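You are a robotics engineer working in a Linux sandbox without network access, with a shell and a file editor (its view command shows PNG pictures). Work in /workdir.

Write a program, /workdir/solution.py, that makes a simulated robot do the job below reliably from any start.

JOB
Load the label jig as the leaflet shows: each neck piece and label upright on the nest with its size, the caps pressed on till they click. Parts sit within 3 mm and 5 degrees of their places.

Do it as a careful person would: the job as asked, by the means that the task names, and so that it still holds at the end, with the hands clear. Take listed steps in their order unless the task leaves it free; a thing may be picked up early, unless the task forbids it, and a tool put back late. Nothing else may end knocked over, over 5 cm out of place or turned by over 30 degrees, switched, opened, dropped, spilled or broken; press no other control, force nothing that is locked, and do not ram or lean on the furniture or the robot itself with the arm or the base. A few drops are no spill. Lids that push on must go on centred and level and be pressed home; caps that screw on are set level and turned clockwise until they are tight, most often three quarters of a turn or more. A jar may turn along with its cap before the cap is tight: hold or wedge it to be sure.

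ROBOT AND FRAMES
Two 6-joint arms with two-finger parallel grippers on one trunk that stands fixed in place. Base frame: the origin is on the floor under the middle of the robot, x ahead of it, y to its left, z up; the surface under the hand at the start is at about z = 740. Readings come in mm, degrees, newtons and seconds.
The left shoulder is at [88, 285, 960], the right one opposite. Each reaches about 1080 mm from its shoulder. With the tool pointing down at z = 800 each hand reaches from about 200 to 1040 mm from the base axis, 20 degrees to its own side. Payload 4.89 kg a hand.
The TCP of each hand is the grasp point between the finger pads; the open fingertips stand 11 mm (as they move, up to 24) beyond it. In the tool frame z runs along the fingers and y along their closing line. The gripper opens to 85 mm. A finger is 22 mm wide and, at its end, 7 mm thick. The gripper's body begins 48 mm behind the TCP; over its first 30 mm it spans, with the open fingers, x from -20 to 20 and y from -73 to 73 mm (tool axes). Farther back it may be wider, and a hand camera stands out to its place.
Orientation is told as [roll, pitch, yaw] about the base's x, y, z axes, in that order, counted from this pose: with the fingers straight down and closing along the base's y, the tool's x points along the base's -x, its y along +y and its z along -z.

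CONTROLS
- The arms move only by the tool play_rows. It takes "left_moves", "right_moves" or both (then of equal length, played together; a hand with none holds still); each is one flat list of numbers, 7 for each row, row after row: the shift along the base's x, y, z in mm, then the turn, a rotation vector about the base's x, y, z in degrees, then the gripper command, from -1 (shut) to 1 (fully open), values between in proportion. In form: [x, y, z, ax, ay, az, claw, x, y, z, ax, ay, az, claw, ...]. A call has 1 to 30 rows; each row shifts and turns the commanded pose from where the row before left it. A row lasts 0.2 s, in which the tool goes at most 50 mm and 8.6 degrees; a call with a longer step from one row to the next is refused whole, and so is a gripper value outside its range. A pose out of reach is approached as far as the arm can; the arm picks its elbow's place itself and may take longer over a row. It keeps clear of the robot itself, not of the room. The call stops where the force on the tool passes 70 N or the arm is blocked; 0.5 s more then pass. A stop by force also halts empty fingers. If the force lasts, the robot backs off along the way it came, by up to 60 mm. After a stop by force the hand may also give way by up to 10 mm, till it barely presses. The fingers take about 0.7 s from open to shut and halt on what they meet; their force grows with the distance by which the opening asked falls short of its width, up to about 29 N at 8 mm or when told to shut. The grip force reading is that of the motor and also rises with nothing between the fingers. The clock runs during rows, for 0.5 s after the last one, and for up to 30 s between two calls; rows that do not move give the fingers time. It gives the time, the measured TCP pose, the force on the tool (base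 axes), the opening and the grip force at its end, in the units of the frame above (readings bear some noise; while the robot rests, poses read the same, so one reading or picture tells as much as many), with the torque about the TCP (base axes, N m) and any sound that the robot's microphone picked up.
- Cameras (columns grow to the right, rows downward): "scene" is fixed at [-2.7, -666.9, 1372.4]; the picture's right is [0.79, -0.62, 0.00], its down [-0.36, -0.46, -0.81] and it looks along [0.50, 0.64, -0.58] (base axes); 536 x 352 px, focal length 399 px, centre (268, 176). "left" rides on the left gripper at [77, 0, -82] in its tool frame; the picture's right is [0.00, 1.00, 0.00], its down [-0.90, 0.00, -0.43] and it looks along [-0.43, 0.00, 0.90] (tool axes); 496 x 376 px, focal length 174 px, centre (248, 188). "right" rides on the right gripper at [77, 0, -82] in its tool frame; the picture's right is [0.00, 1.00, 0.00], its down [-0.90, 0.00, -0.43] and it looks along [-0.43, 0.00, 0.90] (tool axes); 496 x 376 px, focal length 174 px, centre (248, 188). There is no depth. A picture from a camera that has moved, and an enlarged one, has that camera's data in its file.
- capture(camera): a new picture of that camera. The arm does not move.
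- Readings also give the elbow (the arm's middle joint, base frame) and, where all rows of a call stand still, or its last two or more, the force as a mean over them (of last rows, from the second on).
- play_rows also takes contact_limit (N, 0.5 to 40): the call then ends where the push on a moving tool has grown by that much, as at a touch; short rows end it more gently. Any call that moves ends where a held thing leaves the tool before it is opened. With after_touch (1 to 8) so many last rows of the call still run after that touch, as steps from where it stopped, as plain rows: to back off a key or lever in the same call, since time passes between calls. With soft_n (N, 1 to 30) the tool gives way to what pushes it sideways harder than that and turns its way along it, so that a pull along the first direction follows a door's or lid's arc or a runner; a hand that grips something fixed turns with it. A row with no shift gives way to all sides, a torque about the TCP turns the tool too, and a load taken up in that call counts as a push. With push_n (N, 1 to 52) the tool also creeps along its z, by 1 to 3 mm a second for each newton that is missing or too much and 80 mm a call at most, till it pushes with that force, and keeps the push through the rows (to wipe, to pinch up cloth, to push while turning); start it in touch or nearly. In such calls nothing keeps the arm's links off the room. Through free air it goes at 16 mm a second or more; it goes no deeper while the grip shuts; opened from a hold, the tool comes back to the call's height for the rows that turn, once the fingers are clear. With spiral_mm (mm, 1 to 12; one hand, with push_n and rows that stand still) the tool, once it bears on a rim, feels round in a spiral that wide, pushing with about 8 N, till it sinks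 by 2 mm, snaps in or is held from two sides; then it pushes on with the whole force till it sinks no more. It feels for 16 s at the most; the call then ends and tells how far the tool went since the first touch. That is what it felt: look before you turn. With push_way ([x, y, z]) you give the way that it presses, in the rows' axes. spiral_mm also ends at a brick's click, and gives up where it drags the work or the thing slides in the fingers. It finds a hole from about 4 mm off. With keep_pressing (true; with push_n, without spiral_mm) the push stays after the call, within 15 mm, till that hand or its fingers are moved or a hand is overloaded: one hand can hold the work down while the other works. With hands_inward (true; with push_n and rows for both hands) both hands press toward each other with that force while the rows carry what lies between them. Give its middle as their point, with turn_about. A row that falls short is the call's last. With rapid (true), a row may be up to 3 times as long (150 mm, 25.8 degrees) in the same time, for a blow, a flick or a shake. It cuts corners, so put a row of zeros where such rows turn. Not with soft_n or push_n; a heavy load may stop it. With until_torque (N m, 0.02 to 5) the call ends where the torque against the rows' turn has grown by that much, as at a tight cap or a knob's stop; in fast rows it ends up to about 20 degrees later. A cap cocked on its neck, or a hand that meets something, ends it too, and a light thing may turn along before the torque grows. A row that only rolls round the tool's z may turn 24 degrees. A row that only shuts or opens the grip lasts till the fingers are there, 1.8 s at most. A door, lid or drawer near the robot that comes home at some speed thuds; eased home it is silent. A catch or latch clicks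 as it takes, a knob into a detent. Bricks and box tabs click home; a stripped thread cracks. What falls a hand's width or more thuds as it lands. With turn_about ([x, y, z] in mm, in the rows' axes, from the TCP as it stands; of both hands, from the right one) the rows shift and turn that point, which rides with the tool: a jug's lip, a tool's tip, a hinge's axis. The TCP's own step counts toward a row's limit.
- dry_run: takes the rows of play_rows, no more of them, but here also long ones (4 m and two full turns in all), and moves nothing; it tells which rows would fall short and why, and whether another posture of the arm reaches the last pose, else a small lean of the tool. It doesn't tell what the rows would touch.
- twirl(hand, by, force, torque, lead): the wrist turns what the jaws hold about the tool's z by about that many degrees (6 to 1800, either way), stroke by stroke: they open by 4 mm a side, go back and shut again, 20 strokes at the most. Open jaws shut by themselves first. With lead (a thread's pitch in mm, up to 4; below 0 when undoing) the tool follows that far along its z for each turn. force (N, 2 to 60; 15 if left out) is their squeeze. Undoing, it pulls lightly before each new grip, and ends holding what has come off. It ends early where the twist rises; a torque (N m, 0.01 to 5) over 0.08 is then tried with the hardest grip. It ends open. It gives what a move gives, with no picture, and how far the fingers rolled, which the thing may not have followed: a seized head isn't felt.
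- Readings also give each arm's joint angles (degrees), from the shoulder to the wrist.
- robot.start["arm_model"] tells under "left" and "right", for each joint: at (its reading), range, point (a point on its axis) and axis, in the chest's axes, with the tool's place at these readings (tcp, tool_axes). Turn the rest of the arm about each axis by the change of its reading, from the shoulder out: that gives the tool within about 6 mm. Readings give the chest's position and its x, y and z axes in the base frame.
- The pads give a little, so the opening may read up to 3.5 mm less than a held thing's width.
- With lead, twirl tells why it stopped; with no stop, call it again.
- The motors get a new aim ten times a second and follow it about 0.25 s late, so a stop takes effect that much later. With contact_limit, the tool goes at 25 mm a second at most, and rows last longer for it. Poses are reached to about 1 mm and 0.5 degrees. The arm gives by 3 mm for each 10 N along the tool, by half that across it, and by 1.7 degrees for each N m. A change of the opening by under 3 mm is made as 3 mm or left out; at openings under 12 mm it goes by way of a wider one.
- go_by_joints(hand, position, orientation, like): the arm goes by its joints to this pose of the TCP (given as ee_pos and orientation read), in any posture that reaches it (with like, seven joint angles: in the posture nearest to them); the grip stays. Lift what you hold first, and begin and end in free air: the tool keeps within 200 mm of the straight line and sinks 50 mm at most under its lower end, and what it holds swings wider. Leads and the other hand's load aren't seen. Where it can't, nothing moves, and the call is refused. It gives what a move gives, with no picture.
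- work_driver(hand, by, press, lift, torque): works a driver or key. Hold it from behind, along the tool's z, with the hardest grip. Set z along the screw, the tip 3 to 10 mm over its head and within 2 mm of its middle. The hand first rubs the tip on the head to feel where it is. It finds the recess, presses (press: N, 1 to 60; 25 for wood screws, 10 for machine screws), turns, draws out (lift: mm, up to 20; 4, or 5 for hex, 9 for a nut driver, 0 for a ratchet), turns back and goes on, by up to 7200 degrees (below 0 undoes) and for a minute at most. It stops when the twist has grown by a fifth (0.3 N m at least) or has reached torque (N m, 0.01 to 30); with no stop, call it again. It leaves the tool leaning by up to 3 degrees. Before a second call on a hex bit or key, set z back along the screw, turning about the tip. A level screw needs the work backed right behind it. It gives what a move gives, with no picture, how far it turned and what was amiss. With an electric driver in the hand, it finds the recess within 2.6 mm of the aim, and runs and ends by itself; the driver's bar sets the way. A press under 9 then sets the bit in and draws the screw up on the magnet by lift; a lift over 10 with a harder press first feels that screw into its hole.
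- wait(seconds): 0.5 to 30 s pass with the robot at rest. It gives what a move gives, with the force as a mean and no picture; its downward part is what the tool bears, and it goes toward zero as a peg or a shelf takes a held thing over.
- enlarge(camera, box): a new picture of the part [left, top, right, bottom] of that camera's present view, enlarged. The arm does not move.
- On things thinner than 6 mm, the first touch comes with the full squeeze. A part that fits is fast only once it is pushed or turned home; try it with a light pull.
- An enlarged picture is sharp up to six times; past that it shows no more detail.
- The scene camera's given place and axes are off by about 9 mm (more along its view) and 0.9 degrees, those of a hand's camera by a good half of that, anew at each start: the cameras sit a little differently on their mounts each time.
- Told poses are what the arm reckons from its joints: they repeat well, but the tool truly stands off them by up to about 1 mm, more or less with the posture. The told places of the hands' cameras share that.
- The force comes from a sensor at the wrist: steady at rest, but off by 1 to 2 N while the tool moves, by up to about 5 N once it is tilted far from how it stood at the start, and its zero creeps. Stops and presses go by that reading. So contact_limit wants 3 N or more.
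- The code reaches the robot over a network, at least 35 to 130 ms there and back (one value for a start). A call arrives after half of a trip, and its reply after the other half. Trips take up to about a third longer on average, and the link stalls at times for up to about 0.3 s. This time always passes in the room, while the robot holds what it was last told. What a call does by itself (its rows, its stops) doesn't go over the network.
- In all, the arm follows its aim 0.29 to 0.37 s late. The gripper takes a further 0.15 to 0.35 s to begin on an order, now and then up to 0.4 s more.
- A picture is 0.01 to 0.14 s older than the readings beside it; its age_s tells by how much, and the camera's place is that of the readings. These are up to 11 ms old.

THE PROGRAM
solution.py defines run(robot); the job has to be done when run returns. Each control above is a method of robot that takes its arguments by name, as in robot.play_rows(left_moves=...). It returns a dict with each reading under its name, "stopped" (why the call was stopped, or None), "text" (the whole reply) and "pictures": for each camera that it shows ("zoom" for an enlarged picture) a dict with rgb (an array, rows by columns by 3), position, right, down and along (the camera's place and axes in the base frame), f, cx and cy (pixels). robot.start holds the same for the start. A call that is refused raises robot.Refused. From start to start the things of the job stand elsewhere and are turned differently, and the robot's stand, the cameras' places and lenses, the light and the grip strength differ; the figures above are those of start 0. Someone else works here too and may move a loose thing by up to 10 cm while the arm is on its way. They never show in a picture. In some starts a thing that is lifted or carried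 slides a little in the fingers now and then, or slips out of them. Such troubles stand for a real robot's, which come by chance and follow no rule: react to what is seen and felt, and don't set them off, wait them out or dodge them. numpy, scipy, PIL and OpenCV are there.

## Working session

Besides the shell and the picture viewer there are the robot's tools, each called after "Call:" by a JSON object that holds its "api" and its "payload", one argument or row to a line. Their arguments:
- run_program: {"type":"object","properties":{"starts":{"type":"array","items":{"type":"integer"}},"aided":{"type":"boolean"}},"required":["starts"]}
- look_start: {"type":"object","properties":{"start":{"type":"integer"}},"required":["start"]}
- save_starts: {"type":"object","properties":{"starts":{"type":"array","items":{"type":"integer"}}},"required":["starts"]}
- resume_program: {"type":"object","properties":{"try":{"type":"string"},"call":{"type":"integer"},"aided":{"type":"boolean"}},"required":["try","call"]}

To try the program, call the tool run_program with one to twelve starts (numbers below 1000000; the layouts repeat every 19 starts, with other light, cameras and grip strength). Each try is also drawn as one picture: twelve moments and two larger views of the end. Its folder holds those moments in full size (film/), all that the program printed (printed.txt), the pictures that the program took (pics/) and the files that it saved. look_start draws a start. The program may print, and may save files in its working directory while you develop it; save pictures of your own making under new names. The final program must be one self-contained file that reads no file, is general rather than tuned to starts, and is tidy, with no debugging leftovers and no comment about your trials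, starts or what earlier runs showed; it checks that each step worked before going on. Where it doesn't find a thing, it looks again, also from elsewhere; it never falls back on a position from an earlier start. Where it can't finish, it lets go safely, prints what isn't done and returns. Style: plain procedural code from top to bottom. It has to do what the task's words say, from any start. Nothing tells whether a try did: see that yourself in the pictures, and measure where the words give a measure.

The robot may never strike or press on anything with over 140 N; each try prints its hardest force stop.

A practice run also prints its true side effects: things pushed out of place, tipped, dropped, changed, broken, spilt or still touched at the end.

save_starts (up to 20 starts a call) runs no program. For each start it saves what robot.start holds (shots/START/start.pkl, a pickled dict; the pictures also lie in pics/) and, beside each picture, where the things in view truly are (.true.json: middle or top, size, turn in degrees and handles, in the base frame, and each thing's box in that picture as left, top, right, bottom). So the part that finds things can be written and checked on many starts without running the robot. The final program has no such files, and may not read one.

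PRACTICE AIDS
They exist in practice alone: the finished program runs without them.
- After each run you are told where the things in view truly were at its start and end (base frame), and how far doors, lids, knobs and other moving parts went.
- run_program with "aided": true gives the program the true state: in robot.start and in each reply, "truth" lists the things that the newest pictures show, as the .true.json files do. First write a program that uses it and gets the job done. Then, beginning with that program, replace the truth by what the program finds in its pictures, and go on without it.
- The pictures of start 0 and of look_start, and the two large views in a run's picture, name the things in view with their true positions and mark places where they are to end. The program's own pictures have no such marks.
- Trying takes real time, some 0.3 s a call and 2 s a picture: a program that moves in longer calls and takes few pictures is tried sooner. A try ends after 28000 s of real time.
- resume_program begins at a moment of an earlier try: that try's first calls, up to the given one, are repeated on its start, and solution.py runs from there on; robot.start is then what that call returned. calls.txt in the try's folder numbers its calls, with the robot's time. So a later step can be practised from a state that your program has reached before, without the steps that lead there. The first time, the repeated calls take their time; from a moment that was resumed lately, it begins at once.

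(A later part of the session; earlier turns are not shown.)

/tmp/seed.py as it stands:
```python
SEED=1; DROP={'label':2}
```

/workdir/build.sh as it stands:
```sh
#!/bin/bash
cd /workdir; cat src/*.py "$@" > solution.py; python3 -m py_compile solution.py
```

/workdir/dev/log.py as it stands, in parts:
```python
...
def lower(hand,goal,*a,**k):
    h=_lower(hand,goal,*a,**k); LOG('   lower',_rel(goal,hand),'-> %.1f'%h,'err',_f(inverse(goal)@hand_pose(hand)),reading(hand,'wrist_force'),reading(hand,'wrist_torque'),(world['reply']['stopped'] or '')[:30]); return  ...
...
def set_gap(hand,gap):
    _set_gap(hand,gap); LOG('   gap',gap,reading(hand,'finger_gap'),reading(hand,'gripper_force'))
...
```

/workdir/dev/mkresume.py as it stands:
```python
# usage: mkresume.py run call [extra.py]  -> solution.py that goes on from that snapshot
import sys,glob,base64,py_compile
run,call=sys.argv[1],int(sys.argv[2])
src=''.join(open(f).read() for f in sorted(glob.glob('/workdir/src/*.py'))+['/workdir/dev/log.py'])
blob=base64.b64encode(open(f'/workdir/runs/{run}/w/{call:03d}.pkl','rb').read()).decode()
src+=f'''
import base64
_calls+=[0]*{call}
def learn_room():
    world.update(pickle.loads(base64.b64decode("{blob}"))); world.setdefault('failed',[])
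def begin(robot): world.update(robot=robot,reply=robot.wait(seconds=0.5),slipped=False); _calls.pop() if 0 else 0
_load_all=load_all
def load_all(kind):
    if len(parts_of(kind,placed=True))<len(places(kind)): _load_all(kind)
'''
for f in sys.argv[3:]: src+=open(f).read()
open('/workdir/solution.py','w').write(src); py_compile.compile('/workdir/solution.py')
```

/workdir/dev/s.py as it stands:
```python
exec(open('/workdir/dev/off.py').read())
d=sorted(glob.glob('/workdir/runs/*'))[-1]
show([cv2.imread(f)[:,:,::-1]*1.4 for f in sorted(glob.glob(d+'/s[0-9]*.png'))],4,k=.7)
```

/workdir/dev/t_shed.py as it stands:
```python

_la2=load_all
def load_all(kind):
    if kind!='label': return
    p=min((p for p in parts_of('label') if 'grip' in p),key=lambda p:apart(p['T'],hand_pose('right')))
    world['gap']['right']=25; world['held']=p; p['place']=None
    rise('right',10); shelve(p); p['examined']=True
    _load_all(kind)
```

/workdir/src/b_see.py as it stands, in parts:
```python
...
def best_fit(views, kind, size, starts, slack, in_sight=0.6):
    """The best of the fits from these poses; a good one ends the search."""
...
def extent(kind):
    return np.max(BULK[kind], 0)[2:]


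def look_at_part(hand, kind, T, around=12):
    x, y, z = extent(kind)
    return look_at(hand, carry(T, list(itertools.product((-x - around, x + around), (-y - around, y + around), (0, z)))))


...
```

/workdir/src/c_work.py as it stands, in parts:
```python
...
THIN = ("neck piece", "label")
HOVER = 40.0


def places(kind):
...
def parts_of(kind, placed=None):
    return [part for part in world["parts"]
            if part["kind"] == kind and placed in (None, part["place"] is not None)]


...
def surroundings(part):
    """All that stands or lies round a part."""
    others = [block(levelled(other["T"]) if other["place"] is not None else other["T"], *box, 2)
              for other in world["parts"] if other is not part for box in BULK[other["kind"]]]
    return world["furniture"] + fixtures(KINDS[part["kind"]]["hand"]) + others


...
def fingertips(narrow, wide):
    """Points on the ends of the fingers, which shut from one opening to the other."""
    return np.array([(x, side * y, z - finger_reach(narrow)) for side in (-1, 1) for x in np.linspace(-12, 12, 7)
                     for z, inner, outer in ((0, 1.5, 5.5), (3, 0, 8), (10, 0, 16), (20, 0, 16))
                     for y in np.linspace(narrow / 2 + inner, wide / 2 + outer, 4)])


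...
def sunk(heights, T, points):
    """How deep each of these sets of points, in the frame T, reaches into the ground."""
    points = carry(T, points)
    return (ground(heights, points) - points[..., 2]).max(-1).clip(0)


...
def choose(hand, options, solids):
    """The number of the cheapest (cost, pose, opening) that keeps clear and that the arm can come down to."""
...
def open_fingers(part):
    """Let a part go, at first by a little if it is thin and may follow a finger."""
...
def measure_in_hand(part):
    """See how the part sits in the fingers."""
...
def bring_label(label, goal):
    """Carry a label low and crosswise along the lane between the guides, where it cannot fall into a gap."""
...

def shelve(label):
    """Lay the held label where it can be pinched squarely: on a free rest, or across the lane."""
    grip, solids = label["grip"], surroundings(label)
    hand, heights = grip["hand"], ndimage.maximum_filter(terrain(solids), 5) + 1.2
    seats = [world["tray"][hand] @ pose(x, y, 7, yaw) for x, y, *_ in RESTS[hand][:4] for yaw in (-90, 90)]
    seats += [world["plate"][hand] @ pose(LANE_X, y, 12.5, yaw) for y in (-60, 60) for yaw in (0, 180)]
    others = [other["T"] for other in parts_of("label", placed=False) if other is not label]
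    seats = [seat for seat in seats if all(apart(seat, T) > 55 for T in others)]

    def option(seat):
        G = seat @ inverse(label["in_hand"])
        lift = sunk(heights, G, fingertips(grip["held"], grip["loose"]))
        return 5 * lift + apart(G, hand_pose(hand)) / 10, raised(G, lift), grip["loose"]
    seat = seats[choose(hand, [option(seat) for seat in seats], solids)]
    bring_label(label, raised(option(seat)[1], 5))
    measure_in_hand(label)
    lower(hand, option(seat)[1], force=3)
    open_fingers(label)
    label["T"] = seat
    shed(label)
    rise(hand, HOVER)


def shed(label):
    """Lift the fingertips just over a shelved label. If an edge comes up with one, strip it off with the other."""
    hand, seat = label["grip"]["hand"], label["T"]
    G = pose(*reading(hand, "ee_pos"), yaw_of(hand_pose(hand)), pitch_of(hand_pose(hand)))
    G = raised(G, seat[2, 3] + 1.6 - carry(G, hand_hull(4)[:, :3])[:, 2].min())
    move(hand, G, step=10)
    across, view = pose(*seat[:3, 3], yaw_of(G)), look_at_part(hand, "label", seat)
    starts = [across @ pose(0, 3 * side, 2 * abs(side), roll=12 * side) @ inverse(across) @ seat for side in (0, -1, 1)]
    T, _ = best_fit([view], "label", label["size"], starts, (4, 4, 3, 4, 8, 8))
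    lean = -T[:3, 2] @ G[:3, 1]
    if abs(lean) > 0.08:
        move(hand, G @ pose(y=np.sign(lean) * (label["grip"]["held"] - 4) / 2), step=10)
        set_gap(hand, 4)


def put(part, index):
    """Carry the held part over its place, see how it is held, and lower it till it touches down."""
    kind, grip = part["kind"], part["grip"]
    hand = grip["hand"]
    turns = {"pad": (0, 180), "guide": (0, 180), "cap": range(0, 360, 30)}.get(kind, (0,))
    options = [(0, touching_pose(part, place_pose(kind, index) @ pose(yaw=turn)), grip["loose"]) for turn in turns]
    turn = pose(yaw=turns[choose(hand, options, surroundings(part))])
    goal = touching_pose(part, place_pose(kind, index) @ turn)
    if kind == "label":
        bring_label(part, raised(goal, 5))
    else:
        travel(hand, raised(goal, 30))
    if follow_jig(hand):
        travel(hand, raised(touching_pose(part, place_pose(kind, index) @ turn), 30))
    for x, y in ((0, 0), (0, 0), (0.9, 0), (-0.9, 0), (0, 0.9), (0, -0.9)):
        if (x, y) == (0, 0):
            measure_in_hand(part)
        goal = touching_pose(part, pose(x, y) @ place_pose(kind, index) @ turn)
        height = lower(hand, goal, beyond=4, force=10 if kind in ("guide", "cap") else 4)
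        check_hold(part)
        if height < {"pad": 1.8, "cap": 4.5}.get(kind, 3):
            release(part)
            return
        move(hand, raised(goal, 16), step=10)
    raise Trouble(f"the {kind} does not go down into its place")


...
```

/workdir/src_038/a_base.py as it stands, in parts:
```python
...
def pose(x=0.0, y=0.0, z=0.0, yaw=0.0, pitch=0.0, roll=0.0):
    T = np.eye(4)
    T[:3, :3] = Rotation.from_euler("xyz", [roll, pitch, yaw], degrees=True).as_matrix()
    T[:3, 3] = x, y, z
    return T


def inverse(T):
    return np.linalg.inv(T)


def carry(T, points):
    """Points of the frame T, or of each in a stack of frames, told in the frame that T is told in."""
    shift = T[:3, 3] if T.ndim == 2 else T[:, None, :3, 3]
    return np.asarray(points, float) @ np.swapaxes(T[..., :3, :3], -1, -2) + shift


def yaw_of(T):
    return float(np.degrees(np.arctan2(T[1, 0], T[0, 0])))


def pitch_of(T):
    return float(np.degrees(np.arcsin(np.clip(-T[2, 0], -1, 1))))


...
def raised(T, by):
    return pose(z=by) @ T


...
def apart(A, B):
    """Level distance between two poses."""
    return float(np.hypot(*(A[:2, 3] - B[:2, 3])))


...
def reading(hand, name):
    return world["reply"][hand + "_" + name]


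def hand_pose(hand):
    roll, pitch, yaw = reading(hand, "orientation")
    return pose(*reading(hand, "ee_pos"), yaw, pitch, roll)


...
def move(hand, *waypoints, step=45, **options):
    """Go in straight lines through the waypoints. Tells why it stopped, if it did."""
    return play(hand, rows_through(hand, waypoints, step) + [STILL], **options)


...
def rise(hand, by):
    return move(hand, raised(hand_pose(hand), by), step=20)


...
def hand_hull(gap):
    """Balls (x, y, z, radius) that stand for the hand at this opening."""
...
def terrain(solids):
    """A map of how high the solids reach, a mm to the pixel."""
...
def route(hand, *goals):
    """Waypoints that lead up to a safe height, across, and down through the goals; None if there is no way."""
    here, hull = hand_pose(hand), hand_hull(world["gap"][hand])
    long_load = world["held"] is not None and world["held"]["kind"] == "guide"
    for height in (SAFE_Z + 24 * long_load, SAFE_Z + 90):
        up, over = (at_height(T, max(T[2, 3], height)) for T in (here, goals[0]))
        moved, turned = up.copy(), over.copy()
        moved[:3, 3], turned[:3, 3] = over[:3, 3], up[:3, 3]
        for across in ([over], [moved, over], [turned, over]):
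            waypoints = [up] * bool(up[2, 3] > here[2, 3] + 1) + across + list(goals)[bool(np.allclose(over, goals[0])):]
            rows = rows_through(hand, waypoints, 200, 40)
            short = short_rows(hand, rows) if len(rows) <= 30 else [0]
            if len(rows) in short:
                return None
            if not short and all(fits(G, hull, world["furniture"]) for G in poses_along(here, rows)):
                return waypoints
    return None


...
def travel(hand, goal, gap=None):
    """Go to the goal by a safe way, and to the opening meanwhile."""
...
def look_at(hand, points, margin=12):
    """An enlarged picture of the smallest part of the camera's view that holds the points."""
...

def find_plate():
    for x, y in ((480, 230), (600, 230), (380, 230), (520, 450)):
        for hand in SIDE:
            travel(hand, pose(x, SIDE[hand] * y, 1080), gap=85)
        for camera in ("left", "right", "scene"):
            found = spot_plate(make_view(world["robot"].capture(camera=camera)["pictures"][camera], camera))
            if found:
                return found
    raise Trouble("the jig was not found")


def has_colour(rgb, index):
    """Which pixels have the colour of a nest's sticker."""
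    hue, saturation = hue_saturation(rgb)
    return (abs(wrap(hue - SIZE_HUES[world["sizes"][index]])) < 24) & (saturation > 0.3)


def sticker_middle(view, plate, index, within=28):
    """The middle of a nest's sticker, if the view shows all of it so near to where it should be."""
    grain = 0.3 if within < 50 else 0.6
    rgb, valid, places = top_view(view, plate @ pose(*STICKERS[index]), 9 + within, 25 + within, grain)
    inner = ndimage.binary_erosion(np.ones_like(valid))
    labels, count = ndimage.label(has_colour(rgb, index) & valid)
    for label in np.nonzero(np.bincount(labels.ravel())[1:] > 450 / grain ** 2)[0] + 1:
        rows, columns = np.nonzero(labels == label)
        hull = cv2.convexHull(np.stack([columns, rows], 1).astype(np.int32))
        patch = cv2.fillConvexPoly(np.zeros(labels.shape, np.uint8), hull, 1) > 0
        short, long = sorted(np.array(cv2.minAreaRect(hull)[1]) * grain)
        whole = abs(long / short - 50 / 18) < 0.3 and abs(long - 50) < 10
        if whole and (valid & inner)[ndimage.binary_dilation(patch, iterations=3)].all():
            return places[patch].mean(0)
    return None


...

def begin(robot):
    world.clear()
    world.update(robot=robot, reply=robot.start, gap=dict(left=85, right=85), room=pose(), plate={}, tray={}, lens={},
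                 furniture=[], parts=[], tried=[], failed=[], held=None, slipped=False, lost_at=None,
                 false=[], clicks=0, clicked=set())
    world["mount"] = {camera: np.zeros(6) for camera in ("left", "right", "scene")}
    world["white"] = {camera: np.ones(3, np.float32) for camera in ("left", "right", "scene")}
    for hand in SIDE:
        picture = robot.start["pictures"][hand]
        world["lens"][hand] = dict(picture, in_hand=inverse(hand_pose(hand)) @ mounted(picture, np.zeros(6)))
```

Call:
{"api": "resume_program", "payload": {
  "try": "038_start36",
  "call": 840
}}

```text
start 36: the program ran to its end; ended at 917 s after 120 calls; force stops 0; side effects: lj label l is still touched; picture: runs/046_start36/film.png
truly, at the start (base frame, mm): label jig plate middle [495.0, -50.0, 757.0], turned -90.0 degrees; silicone pad middle [418.0, 314.0, 752.0], turned -90.0 degrees; small neck piece middle [585.0, 177.0, 756.0], turned -90.0 degrees; small neck label middle [435.0, -247.0, 755.0], turned -90.0 degrees; silicone pad middle [418.0, 176.0, 752.0], turned -90.0 degrees; medium neck piece middle [502.0, 177.0, 756.0], turned -90.0 degrees; medium neck label middle [575.0, -247.0, 755.0], turned -90.0 degrees; silicone pad middle [313.0, 298.0, 752.0], turned -54.0 degrees; large neck piece middle [585.0, 313.0, 756.0], turned -90.0 degrees; large neck label middle [365.0, -247.0, 755.0], turned -90.0 degrees; silicone pad middle [314.0, 159.0, 752.0], turned -78.0 degrees; extra large neck piece middle [502.0, 313.0, 756.0], turned -90.0 degrees; extra large neck label middle [505.0, -247.0, 755.0], turned -90.0 degrees; window guide middle [460.0, -375.0, 765.0], turned 0.0 degrees; window guide middle [460.0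, -450.0, 765.0], turned 0.0 degrees; clamp cap middle [595.0, -308.0, 756.0], turned -139.0 degrees
truly, at the end (base frame, mm): label jig plate middle [495.0, -50.0, 757.0], turned -90.0 degrees; silicone pad middle [547.0, 10.0, 756.0], turned -90.0 degrees; small neck piece middle [547.0, 9.0, 761.0], turned -90.0 degrees; small neck label middle [546.0, 10.0, 762.0], turned -90.0 degrees; silicone pad middle [547.0, -110.0, 756.0], turned -89.0 degrees; medium neck piece middle [546.0, -110.0, 761.0], turned -89.0 degrees; medium neck label middle [547.0, -110.0, 762.0], turned -90.0 degrees; silicone pad middle [457.0, 10.0, 756.0], turned -90.0 degrees; large neck piece middle [458.0, 10.0, 761.0], turned -90.0 degrees; large neck label middle [441.0, -407.0, 993.0], turned -90.0 degrees; silicone pad middle [457.0, -110.0, 756.0], turned -90.0 degrees; extra large neck piece middle [457.0, -110.0, 761.0], turned -90.0 degrees; extra large neck label middle [456.0, -111.0, 762.0], turned -88.0 degrees; window guide middle [546.0, -49.0, 772.0], turned 90.0 degrees; window guide middle [457.0, -49.0, 772.0], turned -90.0 degrees; clamp cap middle [456.0, 74.0, 773.0], turned -139.0 degrees
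Trying again: a label is not where it was.
Trying again: no loose label was found.
Trying again: no loose label was found.
Stopped: not every label could be loaded.
Not done: labels.
```

```bash
cd /workdir && cut -c1-150 runs/046_start36/log.txt | sed 's/err .*//' | head -32
```

```text
 819.1 shelve ('label', 'L') call 857
 819.1 bring_label ('label', 'L') call 858
 821.4    fit measure_in_hand [1] label L | 5.5 58.7 18.3 -179.5 -0.2 -1.0 | d 1.0 0.3 0.5 0.3 -0.2 -0.9 | s 0.83
 823.1    lower 5.4 61.9 31.6 2.0 -9.6 -5.8 -> -0.4 
 824.6    gap 31.200000000000003 31.6 0.0
 826.4    gap 34.0 34.3 0.1
 826.4 shed ('label', 'L') call 864
 827.5    best [2] label L | 6.4 66.2 17.1 -173.7 0.5 -21.4 | d -0.4 -6.2 4.6 6.3 0.5 -21.4 | s 1.00
 830.7    gap 4 9.5 17.7
 831.7    play {} stopped in row 3 (right hand): the held thing left the tool; the commanded pose is now the measured one [] [499.1, 24.3, 832.4] [0.6
 831.7 == load_one label call 869
 831.7 take ('label', 'L') call 869
 834.0    fit look_again [3] label L | 5.2 58.3 12.5 179.1 -0.0 0.0 | d 0.8 1.7 -0.0 -0.9 -0.0 0.0 | s 0.19
 834.0 TROUBLE take a label is not where it was
 834.0 let_go right call 874
 835.5 locate_tray right call 875
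 838.4    fit locate_tray [5] tray None | -35.6 -295.6 -4.0 0.0 0.0 -0.0 | d 0.6 -0.2 0.0 -0.0 0.0 0.0 | s 0.87
 841.4 == load_one label call 883
 841.4 survey label call 883
 872.5 TROUBLE survey no loose label was found
 872.5 let_go right call 923
 874.3 locate_tray right call 924
 878.1    fit locate_tray [17] tray None | -35.6 -295.7 -4.0 0.0 0.0 -0.0 | d 3.0 -0.1 0.0 -0.0 0.0 0.0 | s 0.87
 881.2 == load_one label call 932
 881.2 survey label call 932
 910.0 TROUBLE survey no loose label was found
 910.0 let_go right call 968
 917.0 end {'right': (array([ 2. ,  2.8, -0.9, -0.5, -0.6,  0.3]), '494.6 -50.1 752.9 0.0 -0.0 0.0'), 'left': (array([ 1.2, -4.6,  3.2, -0.2,  0. ,  0
```

```bash
cd /workdir && sed -n '/call 798/,/call 877/p' runs/036_start22/log.txt | sed 's/err .*//' | cut -c1-170 | tail -32
```

```text
 760.1 TROUBLE put a label is not in the fingers
 760.1 let_go right call 826
 761.6    gap 42.3 42.5 0.1
 762.9 == load_one label call 828
 762.9 survey label call 828
 764.8    best [224] label None | -60.5 -188.1 3.3 141.7 -0.8 0.4 | d 0.7 -0.5 1.1 1.8 -0.8 0.4 | s 0.85
 764.8    fit recognise [224] label L | -60.1 -188.4 3.5 -39.1 6.1 -2.6 | d 0.5 0.0 0.2 -0.8 5.3 -2.2 | s 1.00
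 764.8    best [225] label None | -37.9 -55.6 2.8 171.7 0.7 -2.1 | d 0.4 -3.4 0.6 1.8 0.7 -2.1 | s 0.88
 764.8    fit recognise [225] label XL | -37.6 -59.0 11.5 -7.8 0.7 0.3 | d 0.9 -3.0 8.8 0.5 1.4 -1.7 | s 0.99
 764.8 examine ('label', 'L') call 834
 771.6    best [226, 227, 228] label L | -60.6 -188.4 2.1 -39.5 8.7 -7.2 | d -0.3 -0.2 -1.4 -0.2 2.7 -4.6 | s 0.98
 771.6 take ('label', 'L') call 846
 774.9    fit look_again [229] label L | -60.3 -188.1 2.1 -39.5 8.7 -7.2 | d 0.1 0.4 -0.0 0.0 -0.0 -0.0 | s 1.00
 778.1    lower -74.8 -173.0 24.9 -39.5 8.7 -7.2 -> -0.6 
 779.7    gap 25.0 28.1 17.9
 780.8 put ('label', 'L') 2 call 853
 780.8 bring_label ('label', 'L') call 854
 785.4    fit measure_in_hand [231] label L | -37.6 59.7 21.5 -88.9 -1.1 2.4 | d 0.6 1.1 -0.2 0.8 -0.9 2.4 | s 0.98
 787.5    lower -38.9 84.2 37.4 -90.7 0.8 -2.3 -> -1.1 
 789.0    gap 31.200000000000003 30.7 0.1
 790.0    gap 34.0 34.0 0.1
 791.3 confirm ('label', 'L') 2 call 862
 791.3    fit confirm [232] label L | -43.3 65.5 9.3 -90.2 0.6 0.1 | d -5.5 -4.3 -0.2 -0.2 0.6 0.1 | s 0.50
 791.3 TROUBLE confirm the label does not sit true
 791.3 let_go right call 863
 792.4 == load_one label call 864
 792.4 examine ('label', 'L') call 864
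 799.5    best [233, 234, 235] label L | -43.1 66.7 11.7 -90.0 0.8 0.3 | d -1.2 0.2 2.5 0.2 0.2 0.2 | s 0.50
 799.5    best [233, 234, 235] label L | -42.4 68.6 22.6 -88.7 -23.0 -1.5 | d -3.2 0.9 5.3 1.5 -23.6 -1.6 | s 0.45
 799.5    best [233, 234, 235] label L | -43.1 66.7 11.7 -89.9 0.8 0.2 | d -1.3 0.2 10.4 0.2 0.2 0.1 | s 0.50
 799.5 let_go right call 876
 802.0 == load_one label call 877
```

```bash
cd /workdir && sed -n 841,858p runs/046_start36/calls.txt | tr '\n' ';'; cat > solution.py <<'E'
import numpy as np, cv2
def run(robot):
    def pic(n):
        p=robot.enlarge(camera='right',box=[158.,185.,338.,321.])['pictures']['zoom']; cv2.imwrite('s%d.png'%n,np.asarray(p['rgb'])[:,:,::-1])
    def go(rows,gap,**o):
        r=robot.play_rows(right_moves=[float(v) for row in rows for v in (*row,gap/42.5-1)],**o); print(gap,r['right_finger_gap'],r['right_ee_pos'],r['right_wrist_force'],r['stopped'])
    S=[0]*6
    go([S,S],34); pic(0)
    go([[0,0,-2,0,0,0],S],34,contact_limit=10); pic(1)
    go([[0,0,-2,0,0,0],S],34,contact_limit=10); pic(2)
    go([[0,0,7,0,0,0],S],34); pic(3)
    go([[0,0,4,0,0,0],S],34); pic(4)
    go([[0,0,60,0,0,0],S],34,rapid=True); pic(5)
    go([[0,0,-40,0,0,0],[0,0,100,0,0,0],S],34,rapid=True); pic(6)
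    go([S,S],60); pic(7)
E
```

```text
841 816.7 s wait;842 816.8 s dry_run;843 818.0 s play_rows;844 819.1 s play_rows;845 819.2 s dry_run;846 819.3 s dry_run;847 821.4 s play_rows;848 821.5 s enlarge;849 823.1 s play_rows;850 824.6 s play_rows;851 826.4 s play_rows;852 827.5 s play_rows;853 827.5 s enlarge;854 829.0 s play_rows;855 830.7 s play_rows;856 831.7 s play_rows;857 832.4 s dry_run;858 832.5 s dry_run;
```

Call:
{"api": "resume_program", "payload": {
  "try": "046_start36",
  "call": 851
}}

```text
start 36: the program ran to its end; ended at 837 s after 16 calls; force stops 0; side effects: none; picture: runs/047_start36/film.png
truly, at the start (base frame, mm): label jig plate middle [495.0, -50.0, 757.0], turned -90.0 degrees; silicone pad middle [418.0, 314.0, 752.0], turned -90.0 degrees; small neck piece middle [585.0, 177.0, 756.0], turned -90.0 degrees; small neck label middle [435.0, -247.0, 755.0], turned -90.0 degrees; silicone pad middle [418.0, 176.0, 752.0], turned -90.0 degrees; medium neck piece middle [502.0, 177.0, 756.0], turned -90.0 degrees; medium neck label middle [575.0, -247.0, 755.0], turned -90.0 degrees; silicone pad middle [313.0, 298.0, 752.0], turned -54.0 degrees; large neck piece middle [585.0, 313.0, 756.0], turned -90.0 degrees; large neck label middle [365.0, -247.0, 755.0], turned -90.0 degrees; silicone pad middle [314.0, 159.0, 752.0], turned -78.0 degrees; extra large neck piece middle [502.0, 313.0, 756.0], turned -90.0 degrees; extra large neck label middle [505.0, -247.0, 755.0], turned -90.0 degrees; window guide middle [460.0, -375.0, 765.0], turned 0.0 degrees; window guide middle [460.0, -450.0, 765.0], turned 0.0 degrees; clamp cap middle [595.0, -308.0, 756.0], turned -139.0 degrees
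truly, at the end (base frame, mm): label jig plate middle [495.0, -50.0, 757.0], turned -90.0 degrees; silicone pad middle [547.0, 10.0, 756.0], turned -90.0 degrees; small neck piece middle [547.0, 9.0, 761.0], turned -90.0 degrees; small neck label middle [546.0, 10.0, 762.0], turned -90.0 degrees; silicone pad middle [547.0, -110.0, 756.0], turned -89.0 degrees; medium neck piece middle [546.0, -110.0, 761.0], turned -89.0 degrees; medium neck label middle [547.0, -110.0, 762.0], turned -90.0 degrees; silicone pad middle [457.0, 10.0, 756.0], turned -90.0 degrees; large neck piece middle [458.0, 10.0, 761.0], turned -90.0 degrees; large neck label middle [500.0, 13.0, 765.0], turned -178.0 degrees; silicone pad middle [457.0, -110.0, 756.0], turned -90.0 degrees; extra large neck piece middle [457.0, -110.0, 761.0], turned -90.0 degrees; extra large neck label middle [456.0, -111.0, 762.0], turned -88.0 degrees; window guide middle [547.0, -51.0, 772.0], turned 90.0 degrees; window guide middle [457.0, -50.0, 772.0], turned -90.0 degrees; clamp cap middle [456.0, 74.0, 773.0], turned -139.0 degrees
34 34.3 [499.5, 12.2, 784.2] [0.0, 0.3, 1.7] None
34 34.3 [499.4, 12.2, 782.1] [-0.5, -0.5, 1.8] None
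34 34.3 [499.6, 12.2, 780.2] [0.0, -0.6, 1.5] None
34 34.7 [499.4, 12.1, 787.2] [-0.5, -0.5, 0.6] None
34 34.7 [499.4, 12.0, 791.3] [1.3, -0.3, 1.1] None
34 34.3 [499.1, 11.8, 850.9] [0.0, -0.9, 1.0] None
34 34.3 [499.6, 12.6, 910.8] [1.1, -0.4, 1.2] None
60 60.5 [499.4, 12.5, 910.9] [0.7, -0.7, 1.3] None
```

```bash
cd /workdir && python3 dev/s.py
```

```text
(no output)
```

View /workdir/m1.png

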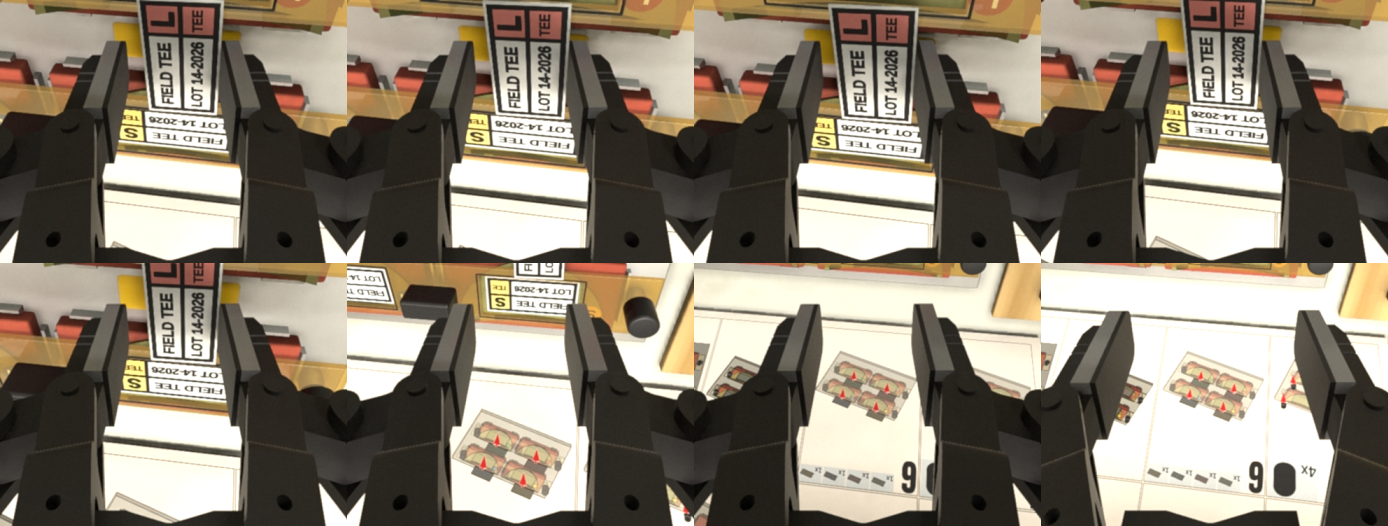

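```bash
cd /workdir && python3 - <<'E'
p='src/c_work.py'; s=open(p).read()
old=s[s.index('def shelve(label):'):s.index('def put(part, index):')]
new='''def shelve(label):
    """Lay the held label where it can be pinched squarely: across the lane, or on a free rest."""
    grip, solids = label["grip"], surroundings(label)
    hand, heights = grip["hand"], ndimage.maximum_filter(terrain(solids), 5) + 1.2
    seats = [world["tray"][hand] @ pose(x, y, 7, yaw) for x, y, *_ in RESTS[hand][:4] for yaw in (-90, 90)]
    seats += [world["plate"][hand] @ pose(LANE_X, y, 12.5, yaw) for y in (-60, 60) for yaw in (0, 180)]
    others = [other["T"] for other in parts_of("label", placed=False) if other is not label]
    seats = [seat for seat in seats if all(apart(seat, T) > 55 for T in others)]
    tips = fingertips(grip["held"], grip["loose"])

    def option(seat):
        G = seat @ inverse(label["in_hand"])
        cost = 10 * sunk(heights, raised(G, -DIP), tips) + apart(G, hand_pose(hand)) / 20
        return cost, raised(G, sunk(heights, G, tips)), grip["loose"]
    seat = seats[choose(hand, [option(seat) for seat in seats], solids)]
    bring_label(label, raised(option(seat)[1], 5))
    measure_in_hand(label)
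    lower(hand, option(seat)[1], force=3)
    open_fingers(label)
    label["T"] = seat
    move(hand, raised(hand_pose(hand), -DIP), step=2, contact_limit=3)
    shed(label)
    rise(hand, HOVER)


def shed(label):
    """Lift the fingertips just over a shelved label. If an edge comes up with one, press it off with the other."""
    hand, seat = label["grip"]["hand"], label["T"]
    G = pose(*reading(hand, "ee_pos"), yaw_of(hand_pose(hand)), pitch_of(hand_pose(hand)))
    G = raised(G, seat[2, 3] + 1.2 - carry(G, hand_hull(8)[:, :3])[:, 2].min())
    move(hand, G, step=10)
    across, view = pose(*seat[:3, 3], yaw_of(G)), look_at_part(hand, "label", seat)
    starts = [across @ pose(0, 3 * side, 2 * abs(side), roll=12 * side) @ inverse(across) @ seat for side in (0, -1, 1)]
    T, _ = best_fit([view], "label", label["size"], starts, (4, 4, 3, 4, 8, 8))
    lean = -T[:3, 2] @ G[:3, 1]
    if abs(lean) > 0.08:
        aside = G @ pose(y=np.sign(lean) * (label["grip"]["held"] - 8) / 2)
        move(hand, raised(aside, 9), step=10)
        set_gap(hand, 8)
        move(hand, aside, step=2.5, contact_limit=3)
        set_gap(hand, 13)


'''
s=s.replace(old,new).replace('HOVER = 40.0\n','HOVER = 40.0\nDIP = 4.0\n')
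open(p,'w').write(s)
E
python3 dev/mkresume.py 036_start22 864 dev/t_shed.py
```

```text
(no output)
```

Call:
{"api": "resume_program", "payload": {
  "try": "036_start22",
  "call": 859
}}

```text
start 22: the program ran to its end; ended at 800 s after 13 calls; force stops 0; side effects: lj label l is still touched; picture: runs/048_start22/film.png
truly, at the start (base frame, mm): label jig plate middle [445.0, 0.0, 757.0], turned -90.0 degrees; silicone pad middle [368.0, 364.0, 752.0], turned -90.0 degrees; small neck piece middle [535.0, 227.0, 756.0], turned -90.0 degrees; small neck label middle [373.0, -194.0, 755.0], turned -90.0 degrees; silicone pad middle [368.0, 226.0, 752.0], turned -90.0 degrees; medium neck piece middle [452.0, 227.0, 756.0], turned -90.0 degrees; medium neck label middle [513.0, -193.0, 755.0], turned -90.0 degrees; silicone pad middle [265.0, 428.0, 752.0], turned -85.0 degrees; large neck piece middle [535.0, 363.0, 756.0], turned -90.0 degrees; large neck label middle [303.0, -194.0, 755.0], turned -90.0 degrees; silicone pad middle [282.0, 226.0, 752.0], turned -90.0 degrees; extra large neck piece middle [452.0, 363.0, 756.0], turned -90.0 degrees; extra large neck label middle [443.0, -193.0, 755.0], turned -90.0 degrees; window guide middle [398.0, -322.0, 765.0], turned 0.0 degrees; window guide middle [399.0, -397.0, 765.0], turned 0.0 degrees; clamp cap middle [544.0, -259.0, 756.0], turned -166.0 degrees
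truly, at the end (base frame, mm): label jig plate middle [445.0, 0.0, 757.0], turned -90.0 degrees; silicone pad middle [497.0, 60.0, 756.0], turned -90.0 degrees; small neck piece middle [497.0, 60.0, 761.0], turned -90.0 degrees; small neck label middle [496.0, 60.0, 762.0], turned -89.0 degrees; silicone pad middle [498.0, -60.0, 756.0], turned -90.0 degrees; medium neck piece middle [497.0, -58.0, 761.0], turned -90.0 degrees; medium neck label middle [496.0, -60.0, 762.0], turned -90.0 degrees; silicone pad middle [407.0, 60.0, 756.0], turned -90.0 degrees; large neck piece middle [407.0, 60.0, 761.0], turned -90.0 degrees; large neck label middle [441.0, -382.0, 980.0], turned 90.0 degrees; silicone pad middle [407.0, -60.0, 756.0], turned -90.0 degrees; extra large neck piece middle [407.0, -60.0, 761.0], turned -89.0 degrees; extra large neck label middle [408.0, -59.0, 765.0], turned -9.0 degrees; window guide middle [497.0, 0.0, 772.0], turned 90.0 degrees; window guide middle [406.0, 1.0, 772.0], turned -90.0 degrees; clamp cap middle [406.0, -124.0, 773.0], turned -166.0 degrees
Stopped: a label is not in the fingers.
Not done: labels.
```

```bash
cd /workdir && cut -c1-150 runs/048_start22/log.txt | sed 's/err .*//' | head -32
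```

```text
 790.7 shelve ('label', 'L') call 868
 790.7 bring_label ('label', 'L') call 869
 793.0    play {'rapid': True} stopped in row 8 (right hand): the held thing left the tool; the commanded pose is now the measured one [] [427.5, 50.8
 793.0 TROUBLE bring_label a label is not in the fingers
 793.0 TROUBLE shelve a label is not in the fingers
 794.1 let_go right call 873
 795.4    gap 34.0 34.4 0.0
 799.5 end {'right': (array([-3.1,  0. ,  4.4, -0.3,  0.5, -0.6]), '445.3 0.5 752.4 0.1 -0.0 0.0'), 'left': (array([ 2.3, -7.3,  4.4, -0.1, -0.1, -0. 
```

```bash
cd /workdir && cat > /tmp/x.py <<'E'

_bl=bring_label
def bring_label(label,goal):
    if not world.get('once'):
        world['once']=1; return travel('right',goal)
    return _bl(label,goal)
E
python3 dev/mkresume.py 036_start22 864 dev/t_shed.py /tmp/x.py
```

```text
(no output)
```

Call:
{"api": "resume_program", "payload": {
  "try": "036_start22",
  "call": 859
}}

```text
start 22: the program ran to its end; ended at 929 s after 138 calls; force stops 0; side effects: none; picture: runs/049_start22/film.png
truly, at the start (base frame, mm): label jig plate middle [445.0, 0.0, 757.0], turned -90.0 degrees; silicone pad middle [368.0, 364.0, 752.0], turned -90.0 degrees; small neck piece middle [535.0, 227.0, 756.0], turned -90.0 degrees; small neck label middle [373.0, -194.0, 755.0], turned -90.0 degrees; silicone pad middle [368.0, 226.0, 752.0], turned -90.0 degrees; medium neck piece middle [452.0, 227.0, 756.0], turned -90.0 degrees; medium neck label middle [513.0, -193.0, 755.0], turned -90.0 degrees; silicone pad middle [265.0, 428.0, 752.0], turned -85.0 degrees; large neck piece middle [535.0, 363.0, 756.0], turned -90.0 degrees; large neck label middle [303.0, -194.0, 755.0], turned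 -90.0 degrees; silicone pad middle [282.0, 226.0, 752.0], turned -90.0 degrees; extra large neck piece middle [452.0, 363.0, 756.0], turned -90.0 degrees; extra large neck label middle [443.0, -193.0, 755.0], turned -90.0 degrees; window guide middle [398.0, -322.0, 765.0], turned 0.0 degrees; window guide middle [399.0, -397.0, 765.0], turned 0.0 degrees; clamp cap middle [544.0, -259.0, 756.0], turned -166.0 degrees
truly, at the end (base frame, mm): label jig plate middle [445.0, 0.0, 757.0], turned -90.0 degrees; silicone pad middle [497.0, 60.0, 756.0], turned -90.0 degrees; small neck piece middle [497.0, 60.0, 761.0], turned -90.0 degrees; small neck label middle [496.0, 60.0, 762.0], turned -89.0 degrees; silicone pad middle [498.0, -60.0, 756.0], turned -90.0 degrees; medium neck piece middle [497.0, -58.0, 761.0], turned -90.0 degrees; medium neck label middle [496.0, -60.0, 762.0], turned -90.0 degrees; silicone pad middle [407.0, 60.0, 756.0], turned -90.0 degrees; large neck piece middle [407.0, 60.0, 761.0], turned -90.0 degrees; large neck label middle [407.0, 60.0, 762.0], turned -90.0 degrees; silicone pad middle [407.0, -60.0, 756.0], turned -90.0 degrees; extra large neck piece middle [407.0, -60.0, 761.0], turned -89.0 degrees; extra large neck label middle [406.0, -60.0, 762.0], turned -90.0 degrees; window guide middle [497.0, 0.0, 772.0], turned 90.0 degrees; window guide middle [406.0, 1.0, 772.0], turned -90.0 degrees; clamp cap middle [406.0, -124.0, 773.0], turned -166.0 degrees
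Trying again: the label has been moved.
The jig is loaded.
```

```bash
cd /workdir && cut -c1-150 runs/049_start22/log.txt | sed 's/err .*//' | head -32
```

```text
 790.8 shelve ('label', 'L') call 868
 793.6    fit measure_in_hand [1] label L | -73.1 -193.7 7.4 -89.8 0.2 1.1 | d 0.2 -0.1 -0.2 -0.1 -0.1 1.0 | s 1.00
 795.2    lower -72.5 -168.9 23.1 -90.3 0.9 -3.3 -> -0.0 
 796.6    gap 31.200000000000003 31.1 0.1
 797.7    gap 34.0 34.0 0.1
 799.0 shed ('label', 'L') call 876
 800.1    best [2] label L | -67.7 -192.9 6.2 -88.6 -0.1 15.6 | d -0.3 5.2 3.2 1.1 -0.1 15.6 | s 0.99
 803.0    gap 8 8.1 0.1
 806.1    gap 13 13.3 0.1
 807.3 == load_one label call 883
 807.3 take ('label', 'XL') call 883
 813.6    fit look_again [3] label XL | -37.3 -58.4 12.7 -8.7 0.3 -0.0 | d 0.2 0.6 1.0 -0.9 -0.4 -0.3 | s 1.00
 816.8    lower -38.7 -67.3 27.0 81.3 -0.0 0.0 -> -0.6 
 818.3    gap 54.5 58.1 17.6
 819.3 shelve ('label', 'XL') call 890
 819.3 bring_label ('label', 'XL') call 891
 825.2    fit measure_in_hand [4] label XL | -3.0 -191.7 8.7 -89.8 0.2 0.4 | d -0.9 -0.0 0.5 0.1 0.2 0.2 | s 0.99
 826.8    lower -12.1 -193.6 17.3 0.5 0.3 -0.7 -> 0.3 
 828.5    gap 60.7 60.7 0.0
 829.5    gap 63.5 64.0 0.1
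 830.8 shed ('label', 'XL') call 898
 832.1    best [5] label XL | -2.7 -192.8 2.9 -89.2 0.1 -0.1 | d -0.1 0.2 -0.1 0.5 0.1 -0.1 | s 1.00
 833.4 == load_one label call 901
 833.4 take ('label', 'XL') call 901
 837.9    fit look_again [6] label XL | -2.6 -193.1 2.7 -89.3 -0.2 -0.0 | d 0.2 0.4 -0.3 0.4 -0.2 -0.0 | s 1.00
 841.0    lower -2.6 -193.1 22.6 -89.3 -0.0 0.0 -> 0.2 
 842.7    gap 25.0 28.1 17.6
 843.9 put ('label', 'XL') 3 call 908
 843.9 bring_label ('label', 'XL') call 909
 848.7    fit measure_in_hand [8] label XL | -38.2 -59.6 21.7 -89.9 -0.3 0.4 | d -0.6 0.0 0.1 -0.3 0.0 0.3 | s 0.86
 850.6    lower -39.5 -60.9 36.5 -90.0 0.3 -0.1 -> -0.5 
 851.9    gap 31.200000000000003 30.7 0.1
```

```bash
cd /workdir && cut -c1-150 runs/049_start22/log.txt | sed 's/err .*//' | sed -n 33,62p
```

```text
 853.5    gap 34.0 34.0 0.1
 854.7 confirm ('label', 'XL') 3 call 917
 854.7    fit confirm [9] label XL | -38.9 -59.7 9.5 -90.3 -0.1 0.1 | d -0.3 0.1 -0.0 -0.3 -0.1 0.1 | s 1.00
 854.7 == load_one label call 918
 854.7 take ('label', 'L') call 918
 857.5    fit look_again [10] label L | -66.8 -196.4 3.0 -72.8 -0.0 -0.0 | d 3.1 6.1 0.0 16.9 -0.0 -0.0 | s 0.94
 857.5 TROUBLE take the label has been moved
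 857.5 let_go right call 922
 858.7 locate_tray right call 923
 862.1    fit locate_tray [11] tray None | -46.9 -290.3 -4.0 0.3 0.0 0.0 | d 0.5 0.8 0.0 -0.0 0.0 0.0 | s 0.88
 864.7 == load_one label call 931
 864.7 examine ('label', 'L') call 931
 871.1    best [13, 14, 15] label L | -66.8 -196.4 2.8 -72.3 0.1 0.1 | d -0.1 -0.0 -0.2 0.5 0.1 0.1 | s 0.99
 871.1 take ('label', 'L') call 943
 875.0    fit look_again [16] label L | -66.8 -196.4 3.0 -72.3 0.1 0.1 | d 0.0 -0.0 0.0 0.0 -0.0 -0.0 | s 1.00
 878.2    lower -71.4 -182.1 22.6 -72.3 -0.0 0.0 -> -0.3 
 879.9    gap 25.0 28.1 17.8
 880.9 shelve ('label', 'L') call 950
 880.9 bring_label ('label', 'L') call 951
 883.0    fit measure_in_hand [17] label L | -71.1 -192.8 8.3 -88.7 -0.5 0.7 | d 0.7 1.1 0.2 1.2 -0.4 0.7 | s 0.96
 884.5    lower -72.9 -176.7 22.3 -90.8 0.4 -0.8 -> 0.4 
 886.0    gap 31.200000000000003 30.7 0.1
 887.6    gap 34.0 34.0 0.0
 888.9 shed ('label', 'L') call 958
 889.9    best [18] label L | -72.8 -192.4 2.9 -91.1 -0.2 0.0 | d -0.1 -0.4 -0.1 -1.4 -0.2 0.0 | s 1.00
 891.3 == load_one label call 961
 891.3 examine ('label', 'L') call 961
 898.6    best [19, 20, 21] label L | -72.8 -192.6 2.9 -91.1 0.1 -0.1 | d 0.2 -0.4 -0.1 -1.4 0.1 -0.1 | s 1.00
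 898.6 take ('label', 'L') call 973
 903.0    fit look_again [22] label L | -72.9 -192.9 3.0 -91.1 0.1 -0.1 | d 0.2 -0.1 -0.0 -0.0 0.0 -0.0 | s 1.00
```

```bash
cd /workdir; ./build.sh && awk 'length>120{print FILENAME":"FNR": "length": "$0}' src/*.py; python3 - <<'E'
import ast,re
s=open('/workdir/solution.py').read(); t=ast.parse(s)
names=[n.name for n in t.body if isinstance(n,(ast.FunctionDef,ast.ClassDef))]+[x.id for n in t.body if isinstance(n,ast.Assign) for tg in n.targets for x in ast.walk(tg) if isinstance(x,ast.Name)]
print([n for n in names if len(re.findall(r'\b'+n+r'\b',s))<2])
for f in ast.walk(t):
    if isinstance(f,ast.FunctionDef):
        st={x.id for x in ast.walk(f) if isinstance(x,ast.Name) and isinstance(x.ctx,ast.Store)}|{a.arg for a in f.args.args}
        ld={x.id for x in ast.walk(f) if isinstance(x,ast.Name) and isinstance(x.ctx,ast.Load)}
        if st-ld-{'_'}: print(f.name,st-ld-{'_'})
print([f.name for f in t.body if isinstance(f,ast.FunctionDef) and not ast.get_docstring(f) and f.end_lineno-f.lineno>6])
E
cat dev/drop.py dev/quit.py
```

```text
src/a_base.py:237: 121:             waypoints = [up] * bool(up[2, 3] > here[2, 3] + 1) + across + list(goals)[bool(np.allclose(over, goals[0])):]
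src/b_see.py:258: 121:     return look_at(hand, carry(T, list(itertools.product((-x - around, x + around), (-y - around, y + around), (0, z)))))
['run']
sticker_middle {'count'}
['find_plate', 'begin', 'run']

# dev only: open the own gripper during a carry, to practise the recovery
_rng=np.random.default_rng(SEED); _dropped={}
_play2=play
def play(hand,rows,**o):
    import sys
    p=world['held']
    who=[sys._getframe(i).f_code.co_name for i in range(1,4)]
    if p is not None and p['kind'] in DROP and _dropped.get((p['kind'],p['size']),0)<DROP[p['kind']] and (o.get('rapid') or 'travel' in who and p['kind']!='label' and len(rows)>3):
        _dropped[p['kind'],p['size']]=_dropped.get((p['kind'],p['size']),0)+1
        _rng=np.random.default_rng(SEED+int(world["reply"]["t"]*10)); n=int(_rng.integers(0,max(1,len(rows)-3))); keep=world['gap'][hand]
        a=with_claw(hand,rows[:n]); world['gap'][hand]=p['grip']['held']+8; b=with_claw(hand,(rows[n:]+[STILL]*3)[:3])
        world['reply']=world['robot'].play_rows(**{hand+'_moves':(a[hand+'_moves']+b[hand+'_moves'])[:210]},**o)
        world['slipped']=True; LOG('DROP',p['kind'],p['size'],n,'of',len(rows),_rel(hand_pose(hand)@p['in_hand'],hand)); return 'dropped'
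    return _play2(hand,rows,**o)

# dev only: give up at the first hopeless part
_wf=work_free
def work_free(part,place):
    try: return _wf(part,place)
    except Trouble:
        world['hopeless']=world.get('hopeless',0)+1
        if len(parts_of(part['kind'],placed=False))==1 and world['hopeless']>1: raise world['robot'].Refused('hopeless')
        raise
```

```bash
cd /workdir && python3 - <<'E'
p='src/a_base.py'; s=open(p).read()
s=s.replace('''        for across in ([over], [moved, over], [turned, over]):
            waypoints = [up] * bool(up[2, 3] > here[2, 3] + 1) + across + list(goals)[bool(np.allclose(over, goals[0])):]
''','''        ascent = [up] if up[2, 3] > here[2, 3] + 1 else []
        descent = goals[1:] if np.allclose(over, goals[0]) else goals
        for across in ([over], [moved, over], [turned, over]):
            waypoints = [*ascent, *across, *descent]
''')
s=s.replace('labels, count = ndimage.label(has_colour(rgb, index) & valid)','labels, _ = ndimage.label(has_colour(rgb, index) & valid)')
s=s.replace('''def find_plate():
''','''def find_plate():
    """Look for the jig with all cameras, from several places if need be."""
''')
s=s.replace('''def begin(robot):
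''','''def begin(robot):
    """Set up what is known at the start."""
''')
open(p,'w').write(s)
p='src/b_see.py'; s=open(p).read()
s=s.replace('''    x, y, z = extent(kind)
    return look_at(hand, carry(T, list(itertools.product((-x - around, x + around), (-y - around, y + around), (0, z)))))
''','''    x, y, z = extent(kind) + [around, around, 0]
    return look_at(hand, carry(T, list(itertools.product((-x, x), (-y, y), (0, z)))))
''')
open(p,'w').write(s)
E
cat > /tmp/stop.py <<'E'

_la3=load_all
def load_all(kind):
    if kind in('pad','neck piece'): _la3(kind)
E
echo "SEED=1; DROP={'neck piece':1}" > /tmp/seed.py; ./build.sh dev/log.py /tmp/seed.py dev/drop.py dev/quit.py /tmp/stop.py
```

```text
(no output)
```

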